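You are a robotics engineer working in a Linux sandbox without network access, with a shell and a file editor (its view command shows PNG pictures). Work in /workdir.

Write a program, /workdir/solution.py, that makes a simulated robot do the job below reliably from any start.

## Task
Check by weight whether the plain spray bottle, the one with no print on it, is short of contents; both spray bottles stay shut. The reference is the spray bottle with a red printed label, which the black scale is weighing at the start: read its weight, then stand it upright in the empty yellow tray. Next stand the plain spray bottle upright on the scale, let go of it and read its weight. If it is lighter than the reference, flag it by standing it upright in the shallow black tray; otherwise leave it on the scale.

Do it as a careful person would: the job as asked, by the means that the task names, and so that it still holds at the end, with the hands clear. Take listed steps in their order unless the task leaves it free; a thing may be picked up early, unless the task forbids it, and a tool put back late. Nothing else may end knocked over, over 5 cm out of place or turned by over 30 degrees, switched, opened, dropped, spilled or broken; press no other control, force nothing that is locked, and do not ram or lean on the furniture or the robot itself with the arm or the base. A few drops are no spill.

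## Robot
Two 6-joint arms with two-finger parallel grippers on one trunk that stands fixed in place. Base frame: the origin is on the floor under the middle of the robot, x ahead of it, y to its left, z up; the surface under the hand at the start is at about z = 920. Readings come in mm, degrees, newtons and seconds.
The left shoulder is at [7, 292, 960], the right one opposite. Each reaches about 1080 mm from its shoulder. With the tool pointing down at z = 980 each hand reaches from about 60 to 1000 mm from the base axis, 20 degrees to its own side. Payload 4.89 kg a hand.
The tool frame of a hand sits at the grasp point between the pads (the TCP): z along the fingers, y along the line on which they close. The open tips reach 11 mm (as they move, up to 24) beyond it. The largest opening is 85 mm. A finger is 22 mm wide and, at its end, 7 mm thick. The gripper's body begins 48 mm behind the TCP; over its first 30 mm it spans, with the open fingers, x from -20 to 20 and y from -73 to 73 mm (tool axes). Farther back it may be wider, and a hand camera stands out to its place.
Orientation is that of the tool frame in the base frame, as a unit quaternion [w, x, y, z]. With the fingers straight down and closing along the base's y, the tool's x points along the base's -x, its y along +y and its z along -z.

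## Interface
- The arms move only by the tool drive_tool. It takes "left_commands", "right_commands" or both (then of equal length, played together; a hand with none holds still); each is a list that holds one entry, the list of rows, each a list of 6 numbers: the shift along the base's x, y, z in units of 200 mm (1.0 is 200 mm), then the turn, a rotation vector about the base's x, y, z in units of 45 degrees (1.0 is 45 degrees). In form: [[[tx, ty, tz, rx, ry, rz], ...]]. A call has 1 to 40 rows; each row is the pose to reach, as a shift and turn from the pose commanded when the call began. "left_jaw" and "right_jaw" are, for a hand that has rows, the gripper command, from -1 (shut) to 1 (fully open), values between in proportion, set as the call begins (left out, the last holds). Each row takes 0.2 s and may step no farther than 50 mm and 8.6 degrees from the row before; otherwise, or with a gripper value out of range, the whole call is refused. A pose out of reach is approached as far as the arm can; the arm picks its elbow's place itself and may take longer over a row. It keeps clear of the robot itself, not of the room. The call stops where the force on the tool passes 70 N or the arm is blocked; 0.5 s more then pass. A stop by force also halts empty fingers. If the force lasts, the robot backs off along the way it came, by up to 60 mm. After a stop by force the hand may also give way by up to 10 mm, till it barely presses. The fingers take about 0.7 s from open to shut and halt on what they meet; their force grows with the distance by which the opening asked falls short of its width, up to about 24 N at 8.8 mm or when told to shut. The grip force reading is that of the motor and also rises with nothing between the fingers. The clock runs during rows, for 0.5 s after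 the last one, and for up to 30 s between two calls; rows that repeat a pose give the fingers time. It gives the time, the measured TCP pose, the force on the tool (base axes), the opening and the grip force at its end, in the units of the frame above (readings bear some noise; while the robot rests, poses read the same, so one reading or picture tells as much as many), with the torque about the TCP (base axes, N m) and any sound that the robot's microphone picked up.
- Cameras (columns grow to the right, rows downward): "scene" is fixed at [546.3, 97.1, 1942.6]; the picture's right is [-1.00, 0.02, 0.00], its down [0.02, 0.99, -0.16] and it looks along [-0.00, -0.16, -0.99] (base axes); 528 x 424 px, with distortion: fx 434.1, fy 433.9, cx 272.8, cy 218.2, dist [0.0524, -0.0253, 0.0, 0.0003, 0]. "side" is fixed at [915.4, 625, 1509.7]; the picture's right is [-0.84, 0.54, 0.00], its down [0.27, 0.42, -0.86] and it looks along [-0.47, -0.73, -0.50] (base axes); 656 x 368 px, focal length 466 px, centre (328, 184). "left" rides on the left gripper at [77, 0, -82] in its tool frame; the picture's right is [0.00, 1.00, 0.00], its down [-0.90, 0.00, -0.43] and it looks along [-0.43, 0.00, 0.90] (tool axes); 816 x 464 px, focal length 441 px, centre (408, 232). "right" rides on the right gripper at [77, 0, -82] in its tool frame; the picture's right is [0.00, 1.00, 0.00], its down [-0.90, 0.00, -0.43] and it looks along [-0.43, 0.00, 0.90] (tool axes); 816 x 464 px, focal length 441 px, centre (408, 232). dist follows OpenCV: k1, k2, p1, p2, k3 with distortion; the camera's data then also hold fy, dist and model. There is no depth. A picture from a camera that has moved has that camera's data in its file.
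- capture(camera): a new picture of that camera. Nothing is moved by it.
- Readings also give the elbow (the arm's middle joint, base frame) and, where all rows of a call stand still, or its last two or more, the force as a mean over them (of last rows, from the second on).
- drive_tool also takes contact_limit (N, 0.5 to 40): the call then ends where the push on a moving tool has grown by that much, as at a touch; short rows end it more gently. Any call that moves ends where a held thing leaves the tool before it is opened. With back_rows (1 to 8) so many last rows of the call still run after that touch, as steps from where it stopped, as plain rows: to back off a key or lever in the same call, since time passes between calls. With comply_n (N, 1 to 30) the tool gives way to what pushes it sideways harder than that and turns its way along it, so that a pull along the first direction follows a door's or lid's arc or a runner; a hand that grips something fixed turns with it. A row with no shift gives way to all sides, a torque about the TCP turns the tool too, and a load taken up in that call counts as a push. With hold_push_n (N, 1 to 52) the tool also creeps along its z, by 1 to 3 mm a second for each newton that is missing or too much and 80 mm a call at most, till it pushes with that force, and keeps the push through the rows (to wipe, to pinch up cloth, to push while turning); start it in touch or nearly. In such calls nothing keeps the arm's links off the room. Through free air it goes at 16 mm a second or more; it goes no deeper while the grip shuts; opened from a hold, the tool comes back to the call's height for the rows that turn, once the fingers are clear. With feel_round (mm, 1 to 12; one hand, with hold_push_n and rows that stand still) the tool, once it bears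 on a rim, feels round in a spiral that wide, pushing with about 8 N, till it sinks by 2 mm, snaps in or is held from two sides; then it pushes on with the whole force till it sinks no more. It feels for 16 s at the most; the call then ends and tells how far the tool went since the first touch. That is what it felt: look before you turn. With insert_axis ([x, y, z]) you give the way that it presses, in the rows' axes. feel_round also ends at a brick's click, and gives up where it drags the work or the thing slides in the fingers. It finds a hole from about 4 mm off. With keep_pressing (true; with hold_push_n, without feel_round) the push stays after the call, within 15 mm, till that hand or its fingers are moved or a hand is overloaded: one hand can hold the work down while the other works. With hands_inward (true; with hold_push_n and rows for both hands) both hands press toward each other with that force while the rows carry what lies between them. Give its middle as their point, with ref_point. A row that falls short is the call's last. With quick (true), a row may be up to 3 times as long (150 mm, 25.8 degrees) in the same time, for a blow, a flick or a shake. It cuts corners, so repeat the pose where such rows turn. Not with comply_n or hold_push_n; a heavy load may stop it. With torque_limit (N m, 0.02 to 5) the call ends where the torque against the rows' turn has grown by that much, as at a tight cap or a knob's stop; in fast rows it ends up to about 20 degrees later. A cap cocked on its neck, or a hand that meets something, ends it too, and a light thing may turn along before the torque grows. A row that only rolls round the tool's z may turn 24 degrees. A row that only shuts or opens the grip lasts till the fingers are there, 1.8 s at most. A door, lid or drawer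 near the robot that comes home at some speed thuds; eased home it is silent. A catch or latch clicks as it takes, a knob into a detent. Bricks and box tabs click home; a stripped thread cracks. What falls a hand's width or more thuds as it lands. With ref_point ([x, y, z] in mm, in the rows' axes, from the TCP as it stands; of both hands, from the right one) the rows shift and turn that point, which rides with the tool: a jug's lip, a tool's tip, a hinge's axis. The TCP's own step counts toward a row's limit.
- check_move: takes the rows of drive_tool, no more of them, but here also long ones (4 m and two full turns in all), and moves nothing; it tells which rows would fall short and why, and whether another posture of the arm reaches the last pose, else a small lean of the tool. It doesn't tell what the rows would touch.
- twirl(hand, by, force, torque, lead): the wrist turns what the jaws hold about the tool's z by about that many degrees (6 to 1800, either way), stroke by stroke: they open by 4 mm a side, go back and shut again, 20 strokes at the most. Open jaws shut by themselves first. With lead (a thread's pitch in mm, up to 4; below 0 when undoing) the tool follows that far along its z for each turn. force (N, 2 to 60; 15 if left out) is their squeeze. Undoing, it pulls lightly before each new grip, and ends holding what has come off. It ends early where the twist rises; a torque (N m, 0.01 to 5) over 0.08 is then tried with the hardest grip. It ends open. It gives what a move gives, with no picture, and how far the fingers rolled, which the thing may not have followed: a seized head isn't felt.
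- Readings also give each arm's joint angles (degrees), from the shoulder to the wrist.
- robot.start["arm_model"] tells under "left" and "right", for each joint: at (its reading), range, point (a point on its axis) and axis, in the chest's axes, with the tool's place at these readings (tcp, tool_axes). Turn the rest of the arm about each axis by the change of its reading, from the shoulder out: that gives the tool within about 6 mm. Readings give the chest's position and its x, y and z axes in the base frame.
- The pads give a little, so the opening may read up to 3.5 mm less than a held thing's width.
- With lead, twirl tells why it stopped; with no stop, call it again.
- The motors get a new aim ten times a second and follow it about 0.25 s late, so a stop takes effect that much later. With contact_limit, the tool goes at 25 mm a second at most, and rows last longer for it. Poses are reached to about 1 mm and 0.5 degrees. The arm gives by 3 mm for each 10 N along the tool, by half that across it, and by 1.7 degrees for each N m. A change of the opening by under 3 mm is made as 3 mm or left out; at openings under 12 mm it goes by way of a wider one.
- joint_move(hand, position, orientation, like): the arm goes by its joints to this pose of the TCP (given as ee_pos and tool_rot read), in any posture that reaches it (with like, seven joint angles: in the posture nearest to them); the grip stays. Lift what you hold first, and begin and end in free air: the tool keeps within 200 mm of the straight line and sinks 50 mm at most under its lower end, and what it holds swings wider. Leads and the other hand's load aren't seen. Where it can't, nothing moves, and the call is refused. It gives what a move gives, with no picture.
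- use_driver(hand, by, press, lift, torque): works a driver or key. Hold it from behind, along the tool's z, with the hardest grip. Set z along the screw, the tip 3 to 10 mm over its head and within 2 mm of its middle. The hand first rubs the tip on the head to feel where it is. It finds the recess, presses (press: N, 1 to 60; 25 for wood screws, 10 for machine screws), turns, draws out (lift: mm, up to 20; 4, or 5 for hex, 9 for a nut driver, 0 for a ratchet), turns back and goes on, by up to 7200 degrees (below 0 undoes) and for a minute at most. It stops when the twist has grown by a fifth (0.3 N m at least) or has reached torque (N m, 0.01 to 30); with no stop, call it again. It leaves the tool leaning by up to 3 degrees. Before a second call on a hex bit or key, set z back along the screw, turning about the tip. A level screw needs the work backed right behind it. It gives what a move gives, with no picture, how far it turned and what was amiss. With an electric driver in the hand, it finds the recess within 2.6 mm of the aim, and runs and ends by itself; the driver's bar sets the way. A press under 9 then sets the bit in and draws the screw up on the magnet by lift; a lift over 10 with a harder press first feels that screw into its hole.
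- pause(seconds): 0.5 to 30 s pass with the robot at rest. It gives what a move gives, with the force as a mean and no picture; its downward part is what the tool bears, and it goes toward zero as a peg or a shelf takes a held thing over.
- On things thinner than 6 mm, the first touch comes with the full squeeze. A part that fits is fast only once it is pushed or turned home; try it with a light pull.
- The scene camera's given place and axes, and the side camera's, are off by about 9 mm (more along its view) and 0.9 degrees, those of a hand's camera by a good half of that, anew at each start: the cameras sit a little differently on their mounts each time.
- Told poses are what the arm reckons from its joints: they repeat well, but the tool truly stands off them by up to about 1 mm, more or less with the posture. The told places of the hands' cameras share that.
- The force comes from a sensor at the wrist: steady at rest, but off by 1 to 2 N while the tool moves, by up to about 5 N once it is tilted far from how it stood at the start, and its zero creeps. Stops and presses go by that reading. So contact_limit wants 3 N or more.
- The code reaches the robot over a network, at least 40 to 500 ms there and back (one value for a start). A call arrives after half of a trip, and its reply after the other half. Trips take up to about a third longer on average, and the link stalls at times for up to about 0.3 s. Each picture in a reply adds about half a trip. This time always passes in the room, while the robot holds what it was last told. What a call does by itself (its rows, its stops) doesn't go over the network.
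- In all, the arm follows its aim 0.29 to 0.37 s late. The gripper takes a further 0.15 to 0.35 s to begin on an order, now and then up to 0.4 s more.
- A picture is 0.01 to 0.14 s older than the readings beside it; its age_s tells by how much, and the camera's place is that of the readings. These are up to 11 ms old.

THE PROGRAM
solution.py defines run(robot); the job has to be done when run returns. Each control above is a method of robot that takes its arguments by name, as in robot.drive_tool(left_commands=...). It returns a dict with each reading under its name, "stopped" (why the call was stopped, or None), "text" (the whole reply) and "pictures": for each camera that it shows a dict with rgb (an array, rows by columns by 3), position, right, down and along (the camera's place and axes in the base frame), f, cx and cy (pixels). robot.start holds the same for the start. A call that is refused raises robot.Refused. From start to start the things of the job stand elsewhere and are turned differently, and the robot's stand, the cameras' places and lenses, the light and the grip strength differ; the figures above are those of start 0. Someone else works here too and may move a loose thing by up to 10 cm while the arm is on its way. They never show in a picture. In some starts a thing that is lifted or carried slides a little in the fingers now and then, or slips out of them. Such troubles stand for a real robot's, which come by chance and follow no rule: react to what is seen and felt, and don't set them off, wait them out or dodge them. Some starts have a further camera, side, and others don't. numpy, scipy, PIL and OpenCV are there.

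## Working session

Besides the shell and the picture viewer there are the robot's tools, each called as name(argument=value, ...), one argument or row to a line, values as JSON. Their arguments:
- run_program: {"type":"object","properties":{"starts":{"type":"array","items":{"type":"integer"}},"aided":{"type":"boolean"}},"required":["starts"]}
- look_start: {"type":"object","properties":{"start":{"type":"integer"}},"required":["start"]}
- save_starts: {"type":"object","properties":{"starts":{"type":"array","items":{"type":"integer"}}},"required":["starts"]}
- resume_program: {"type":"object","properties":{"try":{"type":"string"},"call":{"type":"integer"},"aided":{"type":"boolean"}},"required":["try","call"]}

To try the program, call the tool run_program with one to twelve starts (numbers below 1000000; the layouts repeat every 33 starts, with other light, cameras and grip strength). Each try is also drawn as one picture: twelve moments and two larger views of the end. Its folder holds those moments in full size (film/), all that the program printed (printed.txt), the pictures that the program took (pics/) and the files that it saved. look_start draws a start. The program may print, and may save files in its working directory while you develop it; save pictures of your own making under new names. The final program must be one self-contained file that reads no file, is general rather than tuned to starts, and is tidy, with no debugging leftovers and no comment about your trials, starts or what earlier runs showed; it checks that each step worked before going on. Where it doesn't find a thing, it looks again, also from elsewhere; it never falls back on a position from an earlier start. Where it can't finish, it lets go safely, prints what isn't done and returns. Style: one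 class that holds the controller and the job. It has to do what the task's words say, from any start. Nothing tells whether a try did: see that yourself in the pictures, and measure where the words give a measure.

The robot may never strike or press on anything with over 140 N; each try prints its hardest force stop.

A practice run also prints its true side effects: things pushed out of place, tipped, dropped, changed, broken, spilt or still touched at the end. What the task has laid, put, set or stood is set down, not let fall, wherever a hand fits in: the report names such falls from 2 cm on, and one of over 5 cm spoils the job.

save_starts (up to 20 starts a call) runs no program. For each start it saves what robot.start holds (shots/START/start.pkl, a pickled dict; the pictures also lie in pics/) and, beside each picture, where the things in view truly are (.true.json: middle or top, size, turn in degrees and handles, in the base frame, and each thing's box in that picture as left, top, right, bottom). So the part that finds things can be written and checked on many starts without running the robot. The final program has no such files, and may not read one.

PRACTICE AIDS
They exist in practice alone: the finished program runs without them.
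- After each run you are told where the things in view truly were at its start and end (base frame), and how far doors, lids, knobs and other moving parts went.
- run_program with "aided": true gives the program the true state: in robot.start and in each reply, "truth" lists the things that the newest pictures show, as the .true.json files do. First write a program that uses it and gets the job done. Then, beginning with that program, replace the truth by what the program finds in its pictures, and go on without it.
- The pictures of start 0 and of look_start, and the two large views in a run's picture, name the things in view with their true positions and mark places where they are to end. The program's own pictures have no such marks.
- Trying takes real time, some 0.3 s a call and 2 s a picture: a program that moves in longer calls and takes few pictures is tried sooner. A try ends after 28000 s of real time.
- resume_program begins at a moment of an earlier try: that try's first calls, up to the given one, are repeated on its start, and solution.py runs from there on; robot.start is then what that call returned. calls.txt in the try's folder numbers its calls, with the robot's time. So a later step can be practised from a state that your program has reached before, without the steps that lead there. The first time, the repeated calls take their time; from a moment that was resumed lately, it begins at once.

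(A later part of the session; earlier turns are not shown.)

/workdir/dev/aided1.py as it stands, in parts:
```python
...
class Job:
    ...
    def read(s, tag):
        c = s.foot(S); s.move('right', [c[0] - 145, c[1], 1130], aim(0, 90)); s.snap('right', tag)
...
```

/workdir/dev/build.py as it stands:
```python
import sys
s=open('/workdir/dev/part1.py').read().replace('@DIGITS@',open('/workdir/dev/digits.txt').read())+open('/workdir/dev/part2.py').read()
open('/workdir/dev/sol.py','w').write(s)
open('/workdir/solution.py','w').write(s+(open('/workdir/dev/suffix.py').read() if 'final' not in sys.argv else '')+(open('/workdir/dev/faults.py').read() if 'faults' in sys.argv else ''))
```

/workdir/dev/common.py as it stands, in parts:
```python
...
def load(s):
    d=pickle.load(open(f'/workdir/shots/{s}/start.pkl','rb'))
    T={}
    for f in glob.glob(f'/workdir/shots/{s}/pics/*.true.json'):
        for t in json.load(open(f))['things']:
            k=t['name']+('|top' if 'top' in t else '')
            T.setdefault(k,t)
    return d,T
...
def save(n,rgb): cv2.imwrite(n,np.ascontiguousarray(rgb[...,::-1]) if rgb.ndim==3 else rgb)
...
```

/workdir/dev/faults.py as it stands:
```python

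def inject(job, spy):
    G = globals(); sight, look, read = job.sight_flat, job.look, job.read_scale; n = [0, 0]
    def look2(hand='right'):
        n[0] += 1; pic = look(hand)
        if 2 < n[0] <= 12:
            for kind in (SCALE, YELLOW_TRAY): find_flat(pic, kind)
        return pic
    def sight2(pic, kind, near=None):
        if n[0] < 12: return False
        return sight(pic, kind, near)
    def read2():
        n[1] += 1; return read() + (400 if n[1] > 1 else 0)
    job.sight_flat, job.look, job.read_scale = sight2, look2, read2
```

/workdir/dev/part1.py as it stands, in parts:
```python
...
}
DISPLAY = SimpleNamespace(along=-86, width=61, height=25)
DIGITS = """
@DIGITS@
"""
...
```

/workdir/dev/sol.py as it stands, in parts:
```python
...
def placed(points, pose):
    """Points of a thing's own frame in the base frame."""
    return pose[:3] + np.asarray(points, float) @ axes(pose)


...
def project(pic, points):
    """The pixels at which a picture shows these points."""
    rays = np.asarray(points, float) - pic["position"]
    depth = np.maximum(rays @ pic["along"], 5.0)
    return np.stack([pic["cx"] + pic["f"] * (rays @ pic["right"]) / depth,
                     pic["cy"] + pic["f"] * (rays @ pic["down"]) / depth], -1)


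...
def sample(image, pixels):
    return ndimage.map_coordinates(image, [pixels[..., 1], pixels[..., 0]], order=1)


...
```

```bash
cd /workdir/dev && ls; sed -n 1,40p kin.py | head -5; cat > disp_seq.py <<'EOF'
import sys, pickle, glob, json, numpy as np, cv2
from PIL import Image
import sol
from scipy.spatial.transform import Rotation
rows=[]
for run in sys.argv[2:]:
    meta=pickle.load(open(run+'/meta.pkl','rb'))
    files=sorted(f for f in glob.glob(run+'/pics/*.png') if not f.split('/')[-1].startswith('000'))
    tiles=[]
    for m,f in zip(meta,files):
        if sol.SCALE not in m['flats']: continue
        j=json.load(open(f[:-4]+'.json'))
        rgb=np.array(Image.open(f).convert('RGB'))
        pic={k:np.array(j[k],float) for k in ('position','right','down','along')}
        pic.update(f=j['f'],cx=j['cx'],cy=j['cy'])
        w,x,y,z=m['now'][m['cam']+'_tool_rot']; pic['position']=pic['position']+Rotation.from_quat([x,y,z,w]).apply(m['mount'][m['cam']])
        across, along = np.meshgrid(np.arange(-70, 70) / 1.5, np.arange(-36, 36) / 1.5)
        spots = np.stack([-86 - along, -across, np.zeros_like(along)], -1)
        P=sol.placed(spots,m['flats'][sol.SCALE])
        if ((P-pic['position'])@pic['along']).min()<30: continue
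        px=sol.project(pic,P)
        if px.min()<0 or px[...,0].max()>815 or px[...,1].max()>463: continue
        t=np.stack([sol.sample(rgb[...,c].astype(float),px) for c in range(3)],-1).astype(np.uint8).copy()
        cv2.putText(t,'%d %.0fs'%(m['n'],m['now']['clock']),(2,10),0,0.35,(255,0,0),1)
        tiles.append(t)
    while len(tiles)%10: tiles.append(np.zeros_like(tiles[0]))
    rows+= [np.hstack(tiles[i:i+10]) for i in range(0,len(tiles),10)]
    rows.append(np.full((6,1400,3),255,np.uint8))
Image.fromarray(np.vstack(rows)).save(sys.argv[1])
EOF
head -c 600 ../runs/017_start199/pics/014_right.json; python disp_seq.py /tmp/disp_seq.png ../runs/017_start199 ../runs/017_start621 ../runs/017_start124
```

```text
aided1.py
brief.py
build.py
cal.py
common.py
d2.py
data.py
digits.txt
faults.py
faults1.py
ink.pkl
kin.py
lib.py
m0.png
m1.png
m2.png
ov.py
part1.py
part1_v1.py
part2.py
part2_v1.py
show.sh
sol.py
suffix.py
t1.py
t2.py
t3.py
t4.py
t5.py
t6.py
t7.py
t8.py
t9.py
vis.py
from common import *
from scipy.spatial.transform import Rotation as Rot
from scipy.optimize import least_squares
M=load(0)[0]['arm_model']
def fk(h,q):
{"position": [437.7, -25.4, 1351.1], "right": [-0.0634, 0.9979, -0.003], "down": [0.5631, 0.0383, 0.8256], "along": [0.8239, 0.0506, -0.5644], "f": 440.6, "cx": 408.0, "cy": 232.0, "age_s": 0.091}
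```

View /tmp/disp_seq.png

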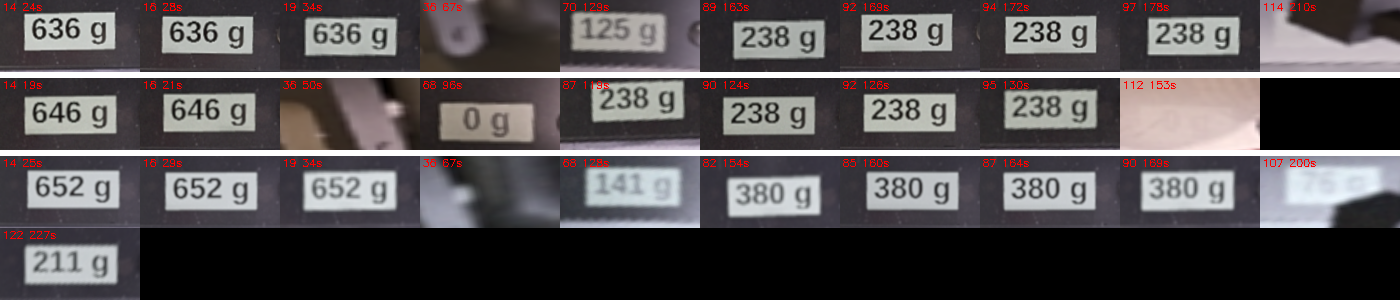

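```bash
cd /workdir/dev && python - <<'EOF'
s=open('part1.py').read()
s=s.replace('DISPLAY = SimpleNamespace(along=-86, width=61, height=25)\nDIGITS = """','DISPLAY = SimpleNamespace(along=-86, width=61, height=25)\n# The display\'s digits 0 to 9 side by side, from blank (.) to fully inked (#).\nDIGITS = """')
open('part1.py','w').write(s)
EOF
python build.py final && cd .. && wc solution.py && awk 'length>120' solution.py | wc -l && (python -m pyflakes solution.py 2>&1 | head) ; python - <<'EOF'
import ast,re,collections
src=open('/workdir/solution.py').read()
t=ast.parse(src)
names=[n.name for n in ast.walk(t) if isinstance(n,(ast.FunctionDef,ast.ClassDef))]
for n in t.body:
    if isinstance(n,ast.Assign):
        for x in n.targets: names+= [y.id for y in ast.walk(x) if isinstance(y,ast.Name)]
print([n for n in names if len(re.findall(r'\b'+n+r'\b',src))<2])
print(re.findall(r'.*(?:open\(|pickle|truth|imwrite|start \d|runs?/).*',src))
EOF
tail -5 solution.py
```

```text
  757  4535 37920 solution.py
0
python3.13: No module named pyflakes
['__init__']
[]
            print(f"The hands may not be clear: {trouble}.")


def run(robot):
    BottleCheck(robot).run()
```

run_program(
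  starts=[728,762,797,831,865,899,933,967,1001,1035,1069,1103],
)

```text
start 728: the program ran to its end; ended at 197 s after 134 calls; force stops 0; side effects: none; picture: runs/018_start728/film.png
truly, at the start (base frame, mm): labelled spray bottle middle [608.0, -227.0, 1049.0], turned -90.0 degrees; finished parts tray top [577.0, 231.0, 925.0], turned -168.0 degrees; plain spray bottle middle [833.0, -34.0, 1034.0], turned -98.0 degrees; bench scale pan top [608.0, -230.0, 939.0], turned -90.0 degrees; draining tray top [569.0, -30.0, 925.0], turned -94.0 degrees; spray head middle [608.0, -204.0, 1083.0], turned -90.0 degrees; labelled spray bottle trigger middle [608.0, -180.0, 1184.0], turned to -0.0 degrees (shut 0.0, open 20.0); stained paper towel middle [603.0, 167.0, 923.0], its own corners [[474.0, 311.0, 923.0], [464.0, 32.0, 923.0], [734.0, 23.0, 923.0], [737.0, 303.0, 923.0]], 100% lying open; draining tray middle [569.0, -30.0, 932.0], turned -94.0 degrees; finished parts tray middle [577.0, 231.0, 933.0], turned -168.0 degrees; silicone mat middle [618.0, 203.0, 921.0], its own corners [[470.0, 443.0, 921.0], [454.0, -27.0, 921.0], [766.0, -37.0, 921.0], [782.0, 432.0, 921.0]], 100% lying open; bench scale tare button middle [504.0, -285.0, 941.0], slid to -0.0 (shut 0.0, open 2.0); bench scale middle [590.0, -230.0, 930.0], turned -90.0 degrees; plain spray bottle trigger middle [839.0, 10.0, 1169.0], turned to -0.0 degrees (shut 0.0, open 20.0); spray head middle [836.0, -12.0, 1068.0], turned -98.0 degrees; silicone mat middle [616.0, -284.0, 921.0], its own corners [[471.0, -30.0, 921.0], [454.0, -528.0, 921.0], [761.0, -537.0, 921.0], [779.0, -40.0, 921.0]], 100% lying open
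truly, at the end (base frame, mm): labelled spray bottle middle [572.0, 221.0, 1037.0], turned -45.0 degrees; finished parts tray top [577.0, 226.0, 925.0], turned -170.0 degrees; plain spray bottle middle [564.0, -33.0, 1037.0], turned -67.0 degrees; bench scale pan top [608.0, -230.0, 939.0], turned -90.0 degrees; draining tray top [569.0, -29.0, 925.0], turned -94.0 degrees; plain spray bottle trigger middle [546.0, 8.0, 1172.0], turned to -0.0 degrees (shut 0.0, open 20.0); spray head middle [555.0, -12.0, 1071.0], turned -67.0 degrees; spray head middle [556.0, 236.0, 1071.0], turned -45.0 degrees; labelled spray bottle trigger middle [540.0, 252.0, 1172.0], turned to -0.0 degrees (shut 0.0, open 20.0)
truly, parts that move: labelled spray bottle trigger turns from 0 (shut) to 20 (open) degrees: -0 at the start, -0 to -0 on the way, -0 at the end; bench scale tare button slides from 0 (shut) to 2 (open) mm: -0 at the start, -0 to -0 on the way, -0 at the end; plain spray bottle trigger turns from 0 (shut) to 20 (open) degrees: -0 at the start, -0 to -0 on the way, -0 at the end; wrapped printer hood turns from 0 (shut) to 84 (open) degrees: -0 at the start, -0 to -0 on the way, -0 at the end; wrapped printer arm key slides from 0 (shut) to 2 (open) mm: -0 at the start, -0 to -0 on the way, -0 at the end; wrapped printer confirm key slides from 0 (shut) to 2 (open) mm: -0 at the start, -0 to -0 on the way, -0 at the end; wrapped printer print key slides from 0 (shut) to 2 (open) mm: -0 at the start, -0 to -0 on the way, -0 at the end
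The labelled bottle weighs 653 g.
The plain bottle weighs 379 g.
The plain bottle is short of contents.

start 762: the program ran to its end; ended at 185 s after 128 calls; force stops 0; side effects: none; picture: runs/018_start762/film.png
truly, at the start (base frame, mm): labelled spray bottle middle [508.0, -227.0, 1049.0], turned -90.0 degrees; finished parts tray top [464.0, 213.0, 925.0], turned -67.0 degrees; plain spray bottle middle [733.0, -34.0, 1034.0], turned -98.0 degrees; draining tray top [468.0, -32.0, 925.0], turned -97.0 degrees; spray head middle [508.0, -204.0, 1083.0], turned -90.0 degrees; labelled spray bottle trigger middle [508.0, -180.0, 1184.0], turned to -0.0 degrees (shut 0.0, open 20.0); finished parts tray middle [464.0, 213.0, 933.0], turned -67.0 degrees; stained paper towel middle [507.0, 161.0, 923.0], its own corners [[384.0, 311.0, 923.0], [362.0, 33.0, 923.0], [630.0, 12.0, 923.0], [652.0, 290.0, 923.0]], 100% lying open; silicone mat middle [518.0, 203.0, 921.0], its own corners [[370.0, 443.0, 921.0], [354.0, -26.0, 921.0], [666.0, -37.0, 921.0], [682.0, 432.0, 921.0]], 100% lying open; plain spray bottle trigger middle [739.0, 10.0, 1169.0], turned to -0.0 degrees (shut 0.0, open 20.0); wrapped printer hood middle [791.0, -252.0, 1316.0], turned to -0.0 degrees (shut 0.0, open 84.0); bench scale tare button middle [404.0, -285.0, 941.0], slid to -0.0 (shut 0.0, open 2.0); spray head middle [736.0, -12.0, 1068.0], turned -98.0 degrees; draining tray middle [468.0, -32.0, 932.0], turned -97.0 degrees; wrapped printer print key middle [673.0, -334.0, 993.0], slid to -0.0 (shut 0.0, open 2.0); bench scale middle [490.0, -230.0, 930.0], turned -90.0 degrees
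truly, at the end (base frame, mm): labelled spray bottle middle [465.0, 210.0, 1037.0], turned -40.0 degrees; finished parts tray top [464.0, 214.0, 925.0], turned -67.0 degrees; plain spray bottle middle [466.0, -34.0, 1037.0], turned -65.0 degrees; bench scale pan top [508.0, -230.0, 939.0], turned -90.0 degrees; draining tray top [468.0, -31.0, 925.0], turned -97.0 degrees; plain spray bottle trigger middle [447.0, 7.0, 1172.0], turned to -0.0 degrees (shut 0.0, open 20.0); spray head middle [457.0, -14.0, 1071.0], turned -65.0 degrees; labelled spray bottle trigger middle [431.0, 239.0, 1172.0], turned to -0.0 degrees (shut 0.0, open 20.0); spray head middle [448.0, 225.0, 1071.0], turned -40.0 degrees; draining tray middle [468.0, -31.0, 932.0], turned -97.0 degrees
truly, parts that move: labelled spray bottle trigger turns from 0 (shut) to 20 (open) degrees: -0 at the start, -0 to -0 on the way, -0 at the end; plain spray bottle trigger turns from 0 (shut) to 20 (open) degrees: -0 at the start, -0 to -0 on the way, -0 at the end; wrapped printer hood turns from 0 (shut) to 84 (open) degrees: -0 at the start, -0 to -0 on the way, -0 at the end; bench scale tare button slides from 0 (shut) to 2 (open) mm: -0 at the start, -0 to -0 on the way, -0 at the end; wrapped printer print key slides from 0 (shut) to 2 (open) mm: -0 at the start, -0 to -0 on the way, -0 at the end; wrapped printer arm key slides from 0 (shut) to 2 (open) mm: -0 at the start, -0 to -0 on the way, -0 at the end; wrapped printer confirm key slides from 0 (shut) to 2 (open) mm: -0 at the start, -0 to -0 on the way, -0 at the end
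The labelled bottle weighs 653 g.
The plain bottle weighs 381 g.
The plain bottle is short of contents.

start 797: the program ran to its end; ended at 187 s after 129 calls; force stops 0; side effects: none; picture: runs/018_start797/film.png
truly, at the start (base frame, mm): labelled spray bottle middle [560.0, -226.0, 1049.0], turned -92.0 degrees; finished parts tray top [589.0, 240.0, 925.0], turned -66.0 degrees; plain spray bottle middle [783.0, -34.0, 1034.0], turned -98.0 degrees; bench scale pan top [558.0, -229.0, 939.0], turned -90.0 degrees; draining tray top [519.0, -33.0, 925.0], turned -96.0 degrees; spray head middle [560.0, -203.0, 1083.0], turned -92.0 degrees; labelled spray bottle trigger middle [561.0, -179.0, 1184.0], turned to -0.0 degrees (shut 0.0, open 20.0); bench scale tare button middle [454.0, -284.0, 941.0], slid to -0.0 (shut 0.0, open 2.0); bench scale middle [540.0, -230.0, 930.0], turned -90.0 degrees; long paper towel middle [570.0, -281.0, 923.0], its own corners [[438.0, -44.0, 923.0], [418.0, -507.0, 923.0], [703.0, -517.0, 923.0], [722.0, -56.0, 923.0]], 100% lying open; silicone mat middle [566.0, -284.0, 921.0], its own corners [[421.0, -30.0, 921.0], [404.0, -527.0, 921.0], [711.0, -537.0, 921.0], [729.0, -41.0, 921.0]], 100% lying open; stained paper towel middle [552.0, 160.0, 923.0], its own corners [[425.0, 307.0, 923.0], [410.0, 27.0, 923.0], [680.0, 13.0, 923.0], [694.0, 293.0, 923.0]], 100% lying open; wrapped printer print key middle [723.0, -334.0, 993.0], slid to -0.0 (shut 0.0, open 2.0); wrapped printer arm key middle [726.0, -355.0, 993.0], slid to -0.0 (shut 0.0, open 2.0); silicone mat middle [568.0, 203.0, 921.0], its own corners [[420.0, 443.0, 921.0], [404.0, -26.0, 921.0], [716.0, -37.0, 921.0], [732.0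, 432.0, 921.0]], 100% lying open; wrapped printer confirm key middle [728.0, -375.0, 993.0], slid to -0.0 (shut 0.0, open 2.0)
truly, at the end (base frame, mm): labelled spray bottle middle [588.0, 235.0, 1037.0], turned -41.0 degrees; finished parts tray top [590.0, 240.0, 925.0], turned -66.0 degrees; plain spray bottle middle [515.0, -36.0, 1037.0], turned -65.0 degrees; bench scale pan top [558.0, -229.0, 939.0], turned -90.0 degrees; draining tray top [519.0, -32.0, 925.0], turned -96.0 degrees; plain spray bottle trigger middle [496.0, 4.0, 1172.0], turned to -0.0 degrees (shut 0.0, open 20.0); spray head middle [506.0, -16.0, 1071.0], turned -65.0 degrees; labelled spray bottle trigger middle [555.0, 265.0, 1172.0], turned to -0.0 degrees (shut 0.0, open 20.0); spray head middle [572.0, 250.0, 1071.0], turned -41.0 degrees; draining tray middle [519.0, -32.0, 932.0], turned -96.0 degrees; stained paper towel middle [552.0, 160.0, 923.0], its own corners [[425.0, 307.0, 923.0], [416.0, 30.0, 937.0], [680.0, 13.0, 923.0], [694.0, 293.0, 923.0]], 100% lying open
truly, parts that move: labelled spray bottle trigger turns from 0 (shut) to 20 (open) degrees: -0 at the start, -0 to -0 on the way, -0 at the end; bench scale tare button slides from 0 (shut) to 2 (open) mm: -0 at the start, -0 to -0 on the way, -0 at the end; wrapped printer print key slides from 0 (shut) to 2 (open) mm: -0 at the start, -0 to -0 on the way, -0 at the end; wrapped printer arm key slides from 0 (shut) to 2 (open) mm: -0 at the start, -0 to -0 on the way, -0 at the end; wrapped printer confirm key slides from 0 (shut) to 2 (open) mm: -0 at the start, -0 to -0 on the way, -0 at the end; wrapped printer hood turns from 0 (shut) to 84 (open) degrees: -0 at the start, -0 to -0 on the way, -0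 at the end; plain spray bottle trigger turns from 0 (shut) to 20 (open) degrees: -0 at the start, -0 to -0 on the way, -0 at the end
The labelled bottle weighs 511 g.
The plain bottle weighs 238 g.
The plain bottle is short of contents.

start 831: the program ran to its end; ended at 224 s after 128 calls; force stops 0; side effects: none; picture: runs/018_start831/film.png
truly, at the start (base frame, mm): labelled spray bottle middle [508.0, -277.0, 1049.0], turned -90.0 degrees; finished parts tray top [559.0, 133.0, 925.0], turned 85.0 degrees; plain spray bottle middle [733.0, -84.0, 1034.0], turned -98.0 degrees; bench scale pan top [508.0, -280.0, 939.0], turned -90.0 degrees; draining tray top [545.0, -69.0, 925.0], turned -170.0 degrees; spray head middle [508.0, -254.0, 1083.0], turned -90.0 degrees; labelled spray bottle trigger middle [508.0, -230.0, 1184.0], turned to -0.0 degrees (shut 0.0, open 20.0); stained paper towel middle [502.0, 111.0, 923.0], its own corners [[374.0, 257.0, 923.0], [361.0, -23.0, 923.0], [630.0, -35.0, 923.0], [644.0, 245.0, 923.0]], 100% lying open; silicone mat middle [518.0, 153.0, 921.0], its own corners [[370.0, 393.0, 921.0], [354.0, -76.0, 921.0], [666.0, -87.0, 921.0], [682.0, 382.0, 921.0]], 100% lying open; wrapped printer hood middle [791.0, -302.0, 1316.0], turned to -0.0 degrees (shut 0.0, open 84.0); finished parts tray middle [559.0, 133.0, 933.0], turned 85.0 degrees; bench scale tare button middle [404.0, -334.0, 941.0], slid to -0.0 (shut 0.0, open 2.0); draining tray middle [545.0, -69.0, 932.0], turned -170.0 degrees; bench scale middle [490.0, -280.0, 930.0], turned -90.0 degrees; long paper towel middle [520.0, -331.0, 923.0], its own corners [[388.0, -94.0, 923.0], [368.0, -557.0, 923.0], [653.0, -569.0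, 923.0], [672.0, -106.0, 923.0]], 100% lying open; silicone mat middle [516.0, -334.0, 921.0], its own corners [[371.0, -79.0, 921.0], [354.0, -577.0, 921.0], [661.0, -587.0, 921.0], [679.0, -90.0, 921.0]], 100% lying open
truly, at the end (base frame, mm): labelled spray bottle middle [559.0, 129.0, 1037.0], turned -56.0 degrees; finished parts tray top [559.0, 132.0, 925.0], turned 85.0 degrees; plain spray bottle middle [544.0, -69.0, 1037.0], turned -71.0 degrees; bench scale pan top [508.0, -279.0, 939.0], turned -90.0 degrees; draining tray top [545.0, -69.0, 925.0], turned -170.0 degrees; plain spray bottle trigger middle [529.0, -27.0, 1172.0], turned to -0.0 degrees (shut 0.0, open 20.0); spray head middle [536.0, -48.0, 1071.0], turned -71.0 degrees; labelled spray bottle trigger middle [534.0, 166.0, 1172.0], turned to -0.0 degrees (shut 0.0, open 20.0); spray head middle [546.0, 148.0, 1071.0], turned -56.0 degrees
truly, parts that move: labelled spray bottle trigger turns from 0 (shut) to 20 (open) degrees: -0 at the start, -0 to -0 on the way, -0 at the end; wrapped printer hood turns from 0 (shut) to 84 (open) degrees: -0 at the start, -0 to -0 on the way, -0 at the end; bench scale tare button slides from 0 (shut) to 2 (open) mm: -0 at the start, -0 to -0 on the way, -0 at the end; wrapped printer print key slides from 0 (shut) to 2 (open) mm: -0 at the start, -0 to -0 on the way, -0 at the end; wrapped printer arm key slides from 0 (shut) to 2 (open) mm: -0 at the start, -0 to -0 on the way, -0 at the end; wrapped printer confirm key slides from 0 (shut) to 2 (open) mm: -0 at the start, -0 to -0 on the way, -0 at the end; plain spray bottle trigger turns from 0 (shut) to 20 (open) degrees: -0 at the start, -0 to -0 on the way, -0 at the end
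The labelled bottle weighs 643 g.
The plain bottle weighs 369 g.
The plain bottle is short of contents.

start 865: the program ran to its end; ended at 203 s after 128 calls; force stops 0; side effects: none; picture: runs/018_start865/film.png
truly, at the start (base frame, mm): labelled spray bottle middle [512.0, -275.0, 1049.0], turned -94.0 degrees; finished parts tray top [525.0, 181.0, 925.0], turned 98.0 degrees; plain spray bottle middle [733.0, -84.0, 1034.0], turned -98.0 degrees; bench scale pan top [508.0, -280.0, 939.0], turned -90.0 degrees; draining tray top [520.0, -70.0, 925.0], turned -14.0 degrees; spray head middle [514.0, -252.0, 1083.0], turned -94.0 degrees; labelled spray bottle trigger middle [516.0, -228.0, 1184.0], turned to -0.0 degrees (shut 0.0, open 20.0); bench scale tare button middle [404.0, -334.0, 941.0], slid to -0.0 (shut 0.0, open 2.0); long paper towel middle [520.0, -331.0, 923.0], its own corners [[387.0, -94.0, 923.0], [368.0, -556.0, 923.0], [652.0, -568.0, 923.0], [672.0, -106.0, 923.0]], 100% lying open; bench scale middle [490.0, -280.0, 930.0], turned -90.0 degrees; silicone mat middle [516.0, -333.0, 921.0], its own corners [[371.0, -80.0, 921.0], [353.0, -576.0, 921.0], [661.0, -587.0, 921.0], [679.0, -91.0, 921.0]], 100% lying open; wrapped printer print key middle [673.0, -384.0, 993.0], slid to -0.0 (shut 0.0, open 2.0); wrapped printer arm key middle [676.0, -405.0, 993.0], slid to -0.0 (shut 0.0, open 2.0); wrapped printer confirm key middle [678.0, -425.0, 993.0], slid to -0.0 (shut 0.0, open 2.0); creased paper towel middle [524.0, -513.0, 928.0], its own corners [[420.0, -446.0, 923.0], [479.0, -630.0, 929.0], [629.0, -576.0, 923.0], [573.0, -400.0, 932.0]], 95% lying open; stained paper towel middle [500.0,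 115.0, 924.0], its own corners [[387.0, 265.0, 938.0], [355.0, -12.0, 922.0], [623.0, -32.0, 923.0], [646.0, 240.0, 928.0]], 100% lying open
truly, at the end (base frame, mm): labelled spray bottle middle [526.0, 171.0, 1037.0], turned -48.0 degrees; finished parts tray top [526.0, 181.0, 925.0], turned 98.0 degrees; plain spray bottle middle [517.0, -77.0, 1037.0], turned -72.0 degrees; bench scale pan top [508.0, -280.0, 939.0], turned -90.0 degrees; draining tray top [520.0, -70.0, 925.0], turned -14.0 degrees; plain spray bottle trigger middle [503.0, -35.0, 1172.0], turned to -0.0 degrees (shut 0.0, open 20.0); spray head middle [510.0, -56.0, 1071.0], turned -72.0 degrees; labelled spray bottle trigger middle [496.0, 204.0, 1172.0], turned to -0.0 degrees (shut 0.0, open 20.0); spray head middle [511.0, 188.0, 1071.0], turned -48.0 degrees
truly, parts that move: labelled spray bottle trigger turns from 0 (shut) to 20 (open) degrees: -0 at the start, -0 to -0 on the way, -0 at the end; bench scale tare button slides from 0 (shut) to 2 (open) mm: -0 at the start, -0 to -0 on the way, -0 at the end; wrapped printer print key slides from 0 (shut) to 2 (open) mm: -0 at the start, -0 to -0 on the way, -0 at the end; wrapped printer arm key slides from 0 (shut) to 2 (open) mm: -0 at the start, -0 to -0 on the way, -0 at the end; wrapped printer confirm key slides from 0 (shut) to 2 (open) mm: -0 at the start, -0 to -0 on the way, -0 at the end; wrapped printer hood turns from 0 (shut) to 84 (open) degrees: -0 at the start, -0 to -0 on the way, -0 at the end; plain spray bottle trigger turns from 0 (shut) to 20 (open) degrees: -0 at the start, -0 to -0 on the way, -0 at the end
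The labelled bottle weighs 646 g.
The plain bottle weighs 366 g.
The plain bottle is short of contents.

start 899: the program ran to its end; ended at 187 s after 132 calls; force stops 0; side effects: none; picture: runs/018_start899/film.png
truly, at the start (base frame, mm): labelled spray bottle middle [608.0, -228.0, 1049.0], turned -90.0 degrees; finished parts tray top [546.0, 231.0, 925.0], turned -50.0 degrees; plain spray bottle middle [833.0, -34.0, 1034.0], turned -98.0 degrees; draining tray top [587.0, -14.0, 925.0], turned 80.0 degrees; labelled spray bottle trigger middle [608.0, -180.0, 1184.0], turned to -0.0 degrees (shut 0.0, open 20.0); spray head middle [608.0, -204.0, 1083.0], turned -90.0 degrees; finished parts tray middle [546.0, 231.0, 933.0], turned -50.0 degrees; bench scale tare button middle [504.0, -285.0, 941.0], slid to -0.0 (shut 0.0, open 2.0); stained paper towel middle [598.0, 163.0, 923.0], its own corners [[477.0, 314.0, 922.0], [448.0, 47.0, 922.0], [715.0, 9.0, 924.0], [746.0, 287.0, 923.0]], 100% lying open; silicone mat middle [618.0, 203.0, 921.0], its own corners [[470.0, 443.0, 921.0], [454.0, -27.0, 921.0], [766.0, -37.0, 921.0], [782.0, 432.0, 921.0]], 100% lying open; bench scale middle [590.0, -230.0, 930.0], turned -90.0 degrees; long paper towel middle [620.0, -282.0, 923.0], its own corners [[487.0, -44.0, 923.0], [468.0, -507.0, 923.0], [753.0, -519.0, 923.0], [772.0, -56.0, 923.0]], 100% lying open; silicone mat middle [616.0, -284.0, 921.0], its own corners [[471.0, -29.0, 921.0], [453.0, -528.0, 921.0], [761.0, -538.0, 921.0], [779.0, -41.0, 921.0]], 100% lying open; draining tray middle [587.0, -14.0, 932.0], turned 80.0 degrees; spray head middle [836.0, -12.0, 1068.0], turned -98.0 degrees; plain spray bottle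 trigger middle [839.0, 10.0, 1169.0], turned to -0.0 degrees (shut 0.0, open 20.0)
truly, at the end (base frame, mm): labelled spray bottle middle [540.0, 238.0, 1037.0], turned -36.0 degrees; finished parts tray top [549.0, 228.0, 925.0], turned -50.0 degrees; plain spray bottle middle [585.0, -4.0, 1037.0], turned -65.0 degrees; bench scale pan top [608.0, -230.0, 939.0], turned -90.0 degrees; draining tray top [587.0, -17.0, 925.0], turned 80.0 degrees; plain spray bottle trigger middle [566.0, 36.0, 1172.0], turned to -0.0 degrees (shut 0.0, open 20.0); spray head middle [575.0, 16.0, 1071.0], turned -65.0 degrees; labelled spray bottle trigger middle [504.0, 265.0, 1172.0], turned to -0.0 degrees (shut 0.0, open 20.0); spray head middle [522.0, 252.0, 1071.0], turned -36.0 degrees
truly, parts that move: labelled spray bottle trigger turns from 0 (shut) to 20 (open) degrees: -0 at the start, -0 to -0 on the way, -0 at the end; bench scale tare button slides from 0 (shut) to 2 (open) mm: -0 at the start, -0 to -0 on the way, -0 at the end; plain spray bottle trigger turns from 0 (shut) to 20 (open) degrees: -0 at the start, -0 to -0 on the way, -0 at the end; wrapped printer hood turns from 0 (shut) to 84 (open) degrees: -0 at the start, -0 to -0 on the way, -0 at the end; wrapped printer print key slides from 0 (shut) to 2 (open) mm: -0 at the start, -0 to -0 on the way, -0 at the end; wrapped printer arm key slides from 0 (shut) to 2 (open) mm: -0 at the start, -0 to -0 on the way, -0 at the end; wrapped printer confirm key slides from 0 (shut) to 2 (open) mm: -0 at the start, -0 to -0 on the way, -0 at the end
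The labelled bottle weighs 645 g.
The plain bottle weighs 372 g.
The plain bottle is short of contents.

start 933: the program ran to its end; ended at 180 s after 126 calls; force stops 0; side effects: none; picture: runs/018_start933/film.png
truly, at the start (base frame, mm): labelled spray bottle middle [558.0, -126.0, 1049.0], turned -90.0 degrees; finished parts tray top [526.0, 318.0, 925.0], turned -56.0 degrees; plain spray bottle middle [783.0, 66.0, 1034.0], turned -98.0 degrees; draining tray top [518.0, 67.0, 925.0], turned -96.0 degrees; spray head middle [558.0, -103.0, 1083.0], turned -90.0 degrees; labelled spray bottle trigger middle [558.0, -79.0, 1184.0], turned to -0.0 degrees (shut 0.0, open 20.0); bench scale tare button middle [454.0, -184.0, 941.0], slid to -0.0 (shut 0.0, open 2.0); draining tray middle [518.0, 67.0, 932.0], turned -96.0 degrees; bench scale middle [540.0, -130.0, 930.0], turned -90.0 degrees; stained paper towel middle [552.0, 260.0, 923.0], its own corners [[425.0, 406.0, 923.0], [411.0, 127.0, 923.0], [680.0, 113.0, 923.0], [694.0, 393.0, 923.0]], 100% lying open; plain spray bottle trigger middle [789.0, 110.0, 1169.0], turned to -0.0 degrees (shut 0.0, open 20.0); spray head middle [786.0, 88.0, 1068.0], turned -98.0 degrees; finished parts tray middle [526.0, 318.0, 933.0], turned -56.0 degrees; silicone mat middle [568.0, 303.0, 921.0], its own corners [[420.0, 543.0, 921.0], [404.0, 74.0, 921.0], [715.0, 63.0, 921.0], [732.0, 532.0, 921.0]], 100% lying open; long paper towel middle [570.0, -181.0, 923.0], its own corners [[438.0, 57.0, 922.0], [418.0, -407.0, 923.0], [703.0, -418.0, 923.0], [723.0, 44.0, 923.0]], 100% lying open; silicone mat middle [566.0, -184.0, 921.0], its own corners [[421.0, 71.0, 921.0], [404.0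, -427.0, 921.0], [711.0, -437.0, 921.0], [729.0, 59.0, 921.0]], 100% lying open
truly, at the end (base frame, mm): labelled spray bottle middle [527.0, 320.0, 1037.0], turned -26.0 degrees; finished parts tray top [526.0, 318.0, 925.0], turned -56.0 degrees; plain spray bottle middle [515.0, 67.0, 1037.0], turned -60.0 degrees; bench scale pan top [558.0, -130.0, 939.0], turned -90.0 degrees; draining tray top [518.0, 67.0, 925.0], turned -96.0 degrees; plain spray bottle trigger middle [493.0, 106.0, 1172.0], turned to -0.0 degrees (shut 0.0, open 20.0); spray head middle [504.0, 87.0, 1071.0], turned -60.0 degrees; labelled spray bottle trigger middle [487.0, 340.0, 1172.0], turned to -0.0 degrees (shut 0.0, open 20.0); spray head middle [506.0, 330.0, 1071.0], turned -26.0 degrees; draining tray middle [518.0, 67.0, 932.0], turned -96.0 degrees
truly, parts that move: labelled spray bottle trigger turns from 0 (shut) to 20 (open) degrees: -0 at the start, -0 to -0 on the way, -0 at the end; bench scale tare button slides from 0 (shut) to 2 (open) mm: -0 at the start, -0 to -0 on the way, -0 at the end; plain spray bottle trigger turns from 0 (shut) to 20 (open) degrees: -0 at the start, -0 to -0 on the way, -0 at the end; wrapped printer hood turns from 0 (shut) to 84 (open) degrees: -0 at the start, -0 to -0 on the way, -0 at the end; wrapped printer print key slides from 0 (shut) to 2 (open) mm: -0 at the start, -0 to -0 on the way, -0 at the end; wrapped printer arm key slides from 0 (shut) to 2 (open) mm: -0 at the start, -0 to -0 on the way, -0 at the end; wrapped printer confirm key slides from 0 (shut) to 2 (open) mm: -0 at the start, -0 to -0 on the way, -0 at the end
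The labelled bottle weighs 653 g.
The plain bottle weighs 380 g.
The plain bottle is short of contents.

start 967: the program ran to its end; ended at 174 s after 128 calls; force stops 0; side effects: none; picture: runs/018_start967/film.png
truly, at the start (base frame, mm): labelled spray bottle middle [608.0, -226.0, 1049.0], turned -92.0 degrees; finished parts tray top [568.0, 225.0, 925.0], turned -108.0 degrees; plain spray bottle middle [833.0, -34.0, 1034.0], turned -98.0 degrees; bench scale pan top [608.0, -230.0, 939.0], turned -90.0 degrees; draining tray top [602.0, -27.0, 925.0], turned 163.0 degrees; spray head middle [609.0, -203.0, 1083.0], turned -92.0 degrees; labelled spray bottle trigger middle [610.0, -179.0, 1184.0], turned to -0.0 degrees (shut 0.0, open 20.0); bench scale tare button middle [503.0, -284.0, 941.0], slid to -0.0 (shut 0.0, open 2.0); bench scale middle [590.0, -230.0, 930.0], turned -90.0 degrees; long paper towel middle [620.0, -281.0, 923.0], its own corners [[488.0, -43.0, 923.0], [468.0, -507.0, 923.0], [753.0, -518.0, 923.0], [773.0, -57.0, 923.0]], 100% lying open; silicone mat middle [616.0, -284.0, 921.0], its own corners [[471.0, -29.0, 921.0], [453.0, -527.0, 921.0], [761.0, -537.0, 921.0], [779.0, -41.0, 921.0]], 100% lying open; creased paper towel middle [624.0, -463.0, 928.0], its own corners [[519.0, -397.0, 923.0], [579.0, -580.0, 929.0], [729.0, -526.0, 923.0], [671.0, -348.0, 929.0]], 96% lying open; finished parts tray middle [568.0, 225.0, 933.0], turned -108.0 degrees; wrapped printer print key middle [773.0, -334.0, 993.0], slid to -0.0 (shut 0.0, open 2.0); wrapped printer arm key middle [776.0, -355.0, 993.0], slid to -0.0 (shut 0.0, open 2.0); wrapped printer confirm key middle [778.0, -375.0, 993.0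], slid to -0.0 (shut 0.0, open 2.0)
truly, at the end (base frame, mm): labelled spray bottle middle [573.0, 224.0, 1037.0], turned -43.0 degrees; finished parts tray top [569.0, 225.0, 925.0], turned -108.0 degrees; plain spray bottle middle [604.0, -28.0, 1037.0], turned -71.0 degrees; bench scale pan top [607.0, -230.0, 939.0], turned -90.0 degrees; draining tray top [602.0, -27.0, 925.0], turned 163.0 degrees; plain spray bottle trigger middle [589.0, 14.0, 1172.0], turned to -0.0 degrees (shut 0.0, open 20.0); spray head middle [597.0, -7.0, 1071.0], turned -71.0 degrees; labelled spray bottle trigger middle [540.0, 255.0, 1172.0], turned to -0.0 degrees (shut 0.0, open 20.0); spray head middle [557.0, 240.0, 1071.0], turned -43.0 degrees
truly, parts that move: labelled spray bottle trigger turns from 0 (shut) to 20 (open) degrees: -0 at the start, -0 to -0 on the way, -0 at the end; bench scale tare button slides from 0 (shut) to 2 (open) mm: -0 at the start, -0 to -0 on the way, -0 at the end; wrapped printer print key slides from 0 (shut) to 2 (open) mm: -0 at the start, -0 to -0 on the way, -0 at the end; wrapped printer arm key slides from 0 (shut) to 2 (open) mm: -0 at the start, -0 to -0 on the way, -0 at the end; wrapped printer confirm key slides from 0 (shut) to 2 (open) mm: -0 at the start, -0 to -0 on the way, -0 at the end; wrapped printer hood turns from 0 (shut) to 84 (open) degrees: -0 at the start, -0 to -0 on the way, -0 at the end; plain spray bottle trigger turns from 0 (shut) to 20 (open) degrees: -0 at the start, -0 to -0 on the way, -0 at the end
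The labelled bottle weighs 650 g.
The plain bottle weighs 376 g.
The plain bottle is short of contents.

start 1001: the program ran to its end; ended at 220 s after 128 calls; force stops 0; side effects: none; picture: runs/018_start1001/film.png
truly, at the start (base frame, mm): labelled spray bottle middle [557.0, -226.0, 1049.0], turned -91.0 degrees; finished parts tray top [573.0, 234.0, 925.0], turned 116.0 degrees; plain spray bottle middle [783.0, -34.0, 1034.0], turned -98.0 degrees; bench scale pan top [558.0, -229.0, 939.0], turned -90.0 degrees; draining tray top [610.0, -9.0, 925.0], turned 171.0 degrees; spray head middle [558.0, -203.0, 1083.0], turned -91.0 degrees; labelled spray bottle trigger middle [558.0, -179.0, 1184.0], turned to -0.0 degrees (shut 0.0, open 20.0); bench scale tare button middle [454.0, -284.0, 941.0], slid to -0.0 (shut 0.0, open 2.0); bench scale middle [540.0, -229.0, 930.0], turned -90.0 degrees; long paper towel middle [570.0, -281.0, 923.0], its own corners [[438.0, -43.0, 923.0], [418.0, -507.0, 923.0], [703.0, -517.0, 923.0], [722.0, -56.0, 923.0]], 100% lying open; silicone mat middle [566.0, -283.0, 921.0], its own corners [[421.0, -29.0, 921.0], [404.0, -527.0, 921.0], [711.0, -537.0, 921.0], [728.0, -40.0, 921.0]], 100% lying open; wrapped printer print key middle [723.0, -334.0, 993.0], slid to -0.0 (shut 0.0, open 2.0); wrapped printer arm key middle [726.0, -354.0, 993.0], slid to -0.0 (shut 0.0, open 2.0); wrapped printer confirm key middle [728.0, -375.0, 993.0], slid to -0.0 (shut 0.0, open 2.0); creased paper towel middle [574.0, -463.0, 928.0], its own corners [[469.0, -399.0, 923.0], [530.0, -581.0, 929.0], [680.0, -525.0, 923.0], [620.0, -348.0, 928.0]], 96% lying open; stained paper towel middle [548.0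, 167.0, 923.0], its own corners [[421.0, 310.0, 923.0], [409.0, 31.0, 923.0], [678.0, 25.0, 922.0], [687.0, 303.0, 923.0]], 100% lying open
truly, at the end (base frame, mm): labelled spray bottle middle [574.0, 231.0, 1037.0], turned -43.0 degrees; finished parts tray top [574.0, 232.0, 925.0], turned 116.0 degrees; plain spray bottle middle [609.0, -11.0, 1037.0], turned -71.0 degrees; bench scale pan top [558.0, -229.0, 939.0], turned -90.0 degrees; draining tray top [609.0, -9.0, 925.0], turned 171.0 degrees; plain spray bottle trigger middle [595.0, 31.0, 1172.0], turned to -0.0 degrees (shut 0.0, open 20.0); spray head middle [602.0, 10.0, 1071.0], turned -71.0 degrees; labelled spray bottle trigger middle [541.0, 262.0, 1172.0], turned to -0.0 degrees (shut 0.0, open 20.0); spray head middle [557.0, 247.0, 1071.0], turned -43.0 degrees
truly, parts that move: labelled spray bottle trigger turns from 0 (shut) to 20 (open) degrees: -0 at the start, -0 to -0 on the way, -0 at the end; bench scale tare button slides from 0 (shut) to 2 (open) mm: -0 at the start, -0 to -0 on the way, -0 at the end; wrapped printer print key slides from 0 (shut) to 2 (open) mm: -0 at the start, -0 to -0 on the way, -0 at the end; wrapped printer arm key slides from 0 (shut) to 2 (open) mm: -0 at the start, -0 to -0 on the way, -0 at the end; wrapped printer confirm key slides from 0 (shut) to 2 (open) mm: -0 at the start, -0 to -0 on the way, -0 at the end; wrapped printer hood turns from 0 (shut) to 84 (open) degrees: -0 at the start, -0 to -0 on the way, -0 at the end; plain spray bottle trigger turns from 0 (shut) to 20 (open) degrees: -0 at the start, -0 to -0 on the way, -0 at the end
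The labelled bottle weighs 511 g.
The plain bottle weighs 238 g.
The plain bottle is short of contents.

start 1035: the program ran to its end; ended at 172 s after 129 calls; force stops 0; side effects: none; picture: runs/018_start1035/film.png
truly, at the start (base frame, mm): labelled spray bottle middle [558.0, -226.0, 1049.0], turned -94.0 degrees; finished parts tray top [498.0, 219.0, 925.0], turned 53.0 degrees; plain spray bottle middle [783.0, -34.0, 1034.0], turned -98.0 degrees; bench scale pan top [558.0, -230.0, 939.0], turned -90.0 degrees; draining tray top [518.0, -29.0, 925.0], turned -99.0 degrees; spray head middle [560.0, -203.0, 1083.0], turned -94.0 degrees; labelled spray bottle trigger middle [561.0, -179.0, 1184.0], turned to -0.0 degrees (shut 0.0, open 20.0); bench scale tare button middle [454.0, -284.0, 941.0], slid to -0.0 (shut 0.0, open 2.0); bench scale middle [540.0, -230.0, 930.0], turned -90.0 degrees; long paper towel middle [570.0, -281.0, 923.0], its own corners [[438.0, -44.0, 923.0], [418.0, -507.0, 923.0], [703.0, -518.0, 923.0], [722.0, -57.0, 923.0]], 100% lying open; silicone mat middle [566.0, -284.0, 921.0], its own corners [[421.0, -30.0, 921.0], [403.0, -527.0, 921.0], [711.0, -537.0, 921.0], [729.0, -41.0, 921.0]], 100% lying open; creased paper towel middle [575.0, -463.0, 928.0], its own corners [[470.0, -397.0, 923.0], [529.0, -580.0, 929.0], [679.0, -526.0, 923.0], [622.0, -350.0, 930.0]], 95% lying open; wrapped printer print key middle [723.0, -334.0, 993.0], slid to -0.0 (shut 0.0, open 2.0); wrapped printer arm key middle [726.0, -354.0, 993.0], slid to -0.0 (shut 0.0, open 2.0); wrapped printer confirm key middle [728.0, -375.0, 993.0], slid to -0.0 (shut 0.0, open 2.0); finished parts tray middle [498.0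, 219.0, 933.0], turned 53.0 degrees
truly, at the end (base frame, mm): labelled spray bottle middle [499.0, 215.0, 1037.0], turned -40.0 degrees; finished parts tray top [499.0, 219.0, 925.0], turned 53.0 degrees; plain spray bottle middle [516.0, -30.0, 1037.0], turned -65.0 degrees; bench scale pan top [558.0, -230.0, 939.0], turned -90.0 degrees; draining tray top [520.0, -29.0, 925.0], turned -99.0 degrees; plain spray bottle trigger middle [497.0, 10.0, 1172.0], turned to -0.0 degrees (shut 0.0, open 20.0); spray head middle [507.0, -10.0, 1071.0], turned -65.0 degrees; labelled spray bottle trigger middle [464.0, 244.0, 1172.0], turned to -0.0 degrees (shut 0.0, open 20.0); spray head middle [481.0, 230.0, 1071.0], turned -40.0 degrees
truly, parts that move: labelled spray bottle trigger turns from 0 (shut) to 20 (open) degrees: -0 at the start, -0 to -0 on the way, -0 at the end; bench scale tare button slides from 0 (shut) to 2 (open) mm: -0 at the start, -0 to -0 on the way, -0 at the end; wrapped printer print key slides from 0 (shut) to 2 (open) mm: -0 at the start, -0 to -0 on the way, -0 at the end; wrapped printer arm key slides from 0 (shut) to 2 (open) mm: -0 at the start, -0 to -0 on the way, -0 at the end; wrapped printer confirm key slides from 0 (shut) to 2 (open) mm: -0 at the start, -0 to -0 on the way, -0 at the end; wrapped printer hood turns from 0 (shut) to 84 (open) degrees: -0 at the start, -0 to -0 on the way, -0 at the end; plain spray bottle trigger turns from 0 (shut) to 20 (open) degrees: -0 at the start, -0 to -0 on the way, -0 at the end
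The labelled bottle weighs 650 g.
The plain bottle weighs 380 g.
The plain bottle is short of contents.

start 1069: the program ran to its end; ended at 193 s after 129 calls; force stops 0; side effects: none; picture: runs/018_start1069/film.png
truly, at the start (base frame, mm): labelled spray bottle middle [608.0, -277.0, 1049.0], turned -90.0 degrees; finished parts tray top [662.0, 114.0, 925.0], turned 87.0 degrees; plain spray bottle middle [833.0, -84.0, 1034.0], turned -98.0 degrees; draining tray top [571.0, -80.0, 925.0], turned -96.0 degrees; spray head middle [608.0, -254.0, 1083.0], turned -90.0 degrees; labelled spray bottle trigger middle [608.0, -230.0, 1184.0], turned to -0.0 degrees (shut 0.0, open 20.0); bench scale tare button middle [504.0, -335.0, 941.0], slid to -0.0 (shut 0.0, open 2.0); bench scale middle [590.0, -280.0, 930.0], turned -90.0 degrees; long paper towel middle [620.0, -331.0, 923.0], its own corners [[488.0, -94.0, 923.0], [468.0, -557.0, 923.0], [753.0, -568.0, 923.0], [773.0, -106.0, 923.0]], 100% lying open; silicone mat middle [616.0, -334.0, 921.0], its own corners [[471.0, -79.0, 921.0], [453.0, -577.0, 921.0], [761.0, -588.0, 921.0], [779.0, -90.0, 921.0]], 100% lying open; stained paper towel middle [604.0, 105.0, 924.0], its own corners [[485.0, 253.0, 923.0], [462.0, -25.0, 923.0], [731.0, -38.0, 923.0], [746.0, 230.0, 923.0]], 100% lying open; silicone mat middle [618.0, 153.0, 921.0], its own corners [[470.0, 393.0, 921.0], [454.0, -77.0, 921.0], [766.0, -87.0, 921.0], [782.0, 382.0, 921.0]], 100% lying open; draining tray middle [571.0, -80.0, 932.0], turned -96.0 degrees; finished parts tray middle [662.0, 114.0, 933.0], turned 87.0 degrees; wrapped printer print key middle [773.0, -384.0, 993.0], slid to -0.0 (shut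 0.0, open 2.0); wrapped printer arm key middle [776.0, -405.0, 993.0], slid to -0.0 (shut 0.0, open 2.0)
truly, at the end (base frame, mm): labelled spray bottle middle [658.0, 119.0, 1037.0], turned -61.0 degrees; finished parts tray top [661.0, 112.0, 925.0], turned 87.0 degrees; plain spray bottle middle [567.0, -85.0, 1037.0], turned -74.0 degrees; bench scale pan top [608.0, -280.0, 939.0], turned -90.0 degrees; draining tray top [571.0, -81.0, 925.0], turned -96.0 degrees; plain spray bottle trigger middle [555.0, -42.0, 1172.0], turned to -0.0 degrees (shut 0.0, open 20.0); spray head middle [561.0, -63.0, 1071.0], turned -74.0 degrees; labelled spray bottle trigger middle [636.0, 157.0, 1172.0], turned to -0.0 degrees (shut 0.0, open 20.0); spray head middle [647.0, 138.0, 1071.0], turned -61.0 degrees; draining tray middle [571.0, -81.0, 932.0], turned -96.0 degrees
truly, parts that move: labelled spray bottle trigger turns from 0 (shut) to 20 (open) degrees: -0 at the start, -0 to -0 on the way, -0 at the end; bench scale tare button slides from 0 (shut) to 2 (open) mm: -0 at the start, -0 to -0 on the way, -0 at the end; wrapped printer print key slides from 0 (shut) to 2 (open) mm: -0 at the start, -0 to -0 on the way, -0 at the end; wrapped printer arm key slides from 0 (shut) to 2 (open) mm: -0 at the start, -0 to -0 on the way, -0 at the end; wrapped printer confirm key slides from 0 (shut) to 2 (open) mm: -0 at the start, -0 to -0 on the way, -0 at the end; wrapped printer hood turns from 0 (shut) to 84 (open) degrees: -0 at the start, -0 to -0 on the way, -0 at the end; plain spray bottle trigger turns from 0 (shut) to 20 (open) degrees: -0 at the start, -0 to -0 on the way, -0 at the end
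The labelled bottle weighs 511 g.
The plain bottle weighs 238 g.
The plain bottle is short of contents.

start 1103: the program ran to its end; ended at 197 s after 127 calls; force stops 0; side effects: none; picture: runs/018_start1103/film.png
truly, at the start (base frame, mm): labelled spray bottle middle [608.0, -274.0, 1049.0], turned -90.0 degrees; finished parts tray top [622.0, 179.0, 925.0], turned 123.0 degrees; plain spray bottle middle [833.0, -84.0, 1034.0], turned -98.0 degrees; draining tray top [643.0, -65.0, 925.0], turned -94.0 degrees; spray head middle [608.0, -251.0, 1083.0], turned -90.0 degrees; labelled spray bottle trigger middle [608.0, -227.0, 1184.0], turned to -0.0 degrees (shut 0.0, open 20.0); stained paper towel middle [601.0, 109.0, 923.0], its own corners [[475.0, 257.0, 923.0], [460.0, -23.0, 923.0], [726.0, -38.0, 926.0], [745.0, 240.0, 923.0]], 100% lying open; bench scale tare button middle [504.0, -334.0, 941.0], slid to -0.0 (shut 0.0, open 2.0); silicone mat middle [618.0, 153.0, 921.0], its own corners [[470.0, 393.0, 921.0], [454.0, -76.0, 921.0], [766.0, -87.0, 921.0], [782.0, 382.0, 921.0]], 100% lying open; finished parts tray middle [622.0, 179.0, 933.0], turned 123.0 degrees; bench scale middle [590.0, -280.0, 930.0], turned -90.0 degrees; long paper towel middle [620.0, -331.0, 923.0], its own corners [[488.0, -93.0, 923.0], [468.0, -557.0, 923.0], [753.0, -568.0, 923.0], [773.0, -107.0, 923.0]], 100% lying open; silicone mat middle [616.0, -334.0, 921.0], its own corners [[471.0, -79.0, 921.0], [454.0, -578.0, 921.0], [761.0, -587.0, 921.0], [779.0, -91.0, 921.0]], 100% lying open; draining tray middle [643.0, -65.0, 932.0], turned -94.0 degrees; creased paper towel middle [625.0, -513.0, 928.0], its own corners [[520.0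, -447.0, 923.0], [580.0, -631.0, 929.0], [730.0, -576.0, 923.0], [672.0, -399.0, 930.0]], 96% lying open; wrapped printer print key middle [773.0, -384.0, 993.0], slid to -0.0 (shut 0.0, open 2.0)
truly, at the end (base frame, mm): labelled spray bottle middle [623.0, 179.0, 1037.0], turned -54.0 degrees; finished parts tray top [623.0, 179.0, 925.0], turned 123.0 degrees; plain spray bottle middle [642.0, -62.0, 1037.0], turned -76.0 degrees; bench scale pan top [608.0, -280.0, 939.0], turned -90.0 degrees; draining tray top [644.0, -66.0, 925.0], turned -94.0 degrees; plain spray bottle trigger middle [631.0, -19.0, 1172.0], turned to -0.0 degrees (shut 0.0, open 20.0); spray head middle [637.0, -40.0, 1071.0], turned -76.0 degrees; spray head middle [610.0, 197.0, 1071.0], turned -54.0 degrees; labelled spray bottle trigger middle [597.0, 215.0, 1172.0], turned to -0.0 degrees (shut 0.0, open 20.0)
truly, parts that move: labelled spray bottle trigger turns from 0 (shut) to 20 (open) degrees: -0 at the start, -0 to -0 on the way, -0 at the end; bench scale tare button slides from 0 (shut) to 2 (open) mm: -0 at the start, -0 to -0 on the way, -0 at the end; wrapped printer print key slides from 0 (shut) to 2 (open) mm: -0 at the start, -0 to -0 on the way, -0 at the end; wrapped printer arm key slides from 0 (shut) to 2 (open) mm: -0 at the start, -0 to -0 on the way, -0 at the end; wrapped printer confirm key slides from 0 (shut) to 2 (open) mm: -0 at the start, -0 to -0 on the way, -0 at the end; wrapped printer hood turns from 0 (shut) to 84 (open) degrees: -0 at the start, -0 to -0 on the way, -0 at the end; plain spray bottle trigger turns from 0 (shut) to 20 (open) degrees: -0 at the start, -0 to -0 on the way, -0 at the end
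The labelled bottle weighs 641 g.
The plain bottle weighs 368 g.
The plain bottle is short of contents.
```

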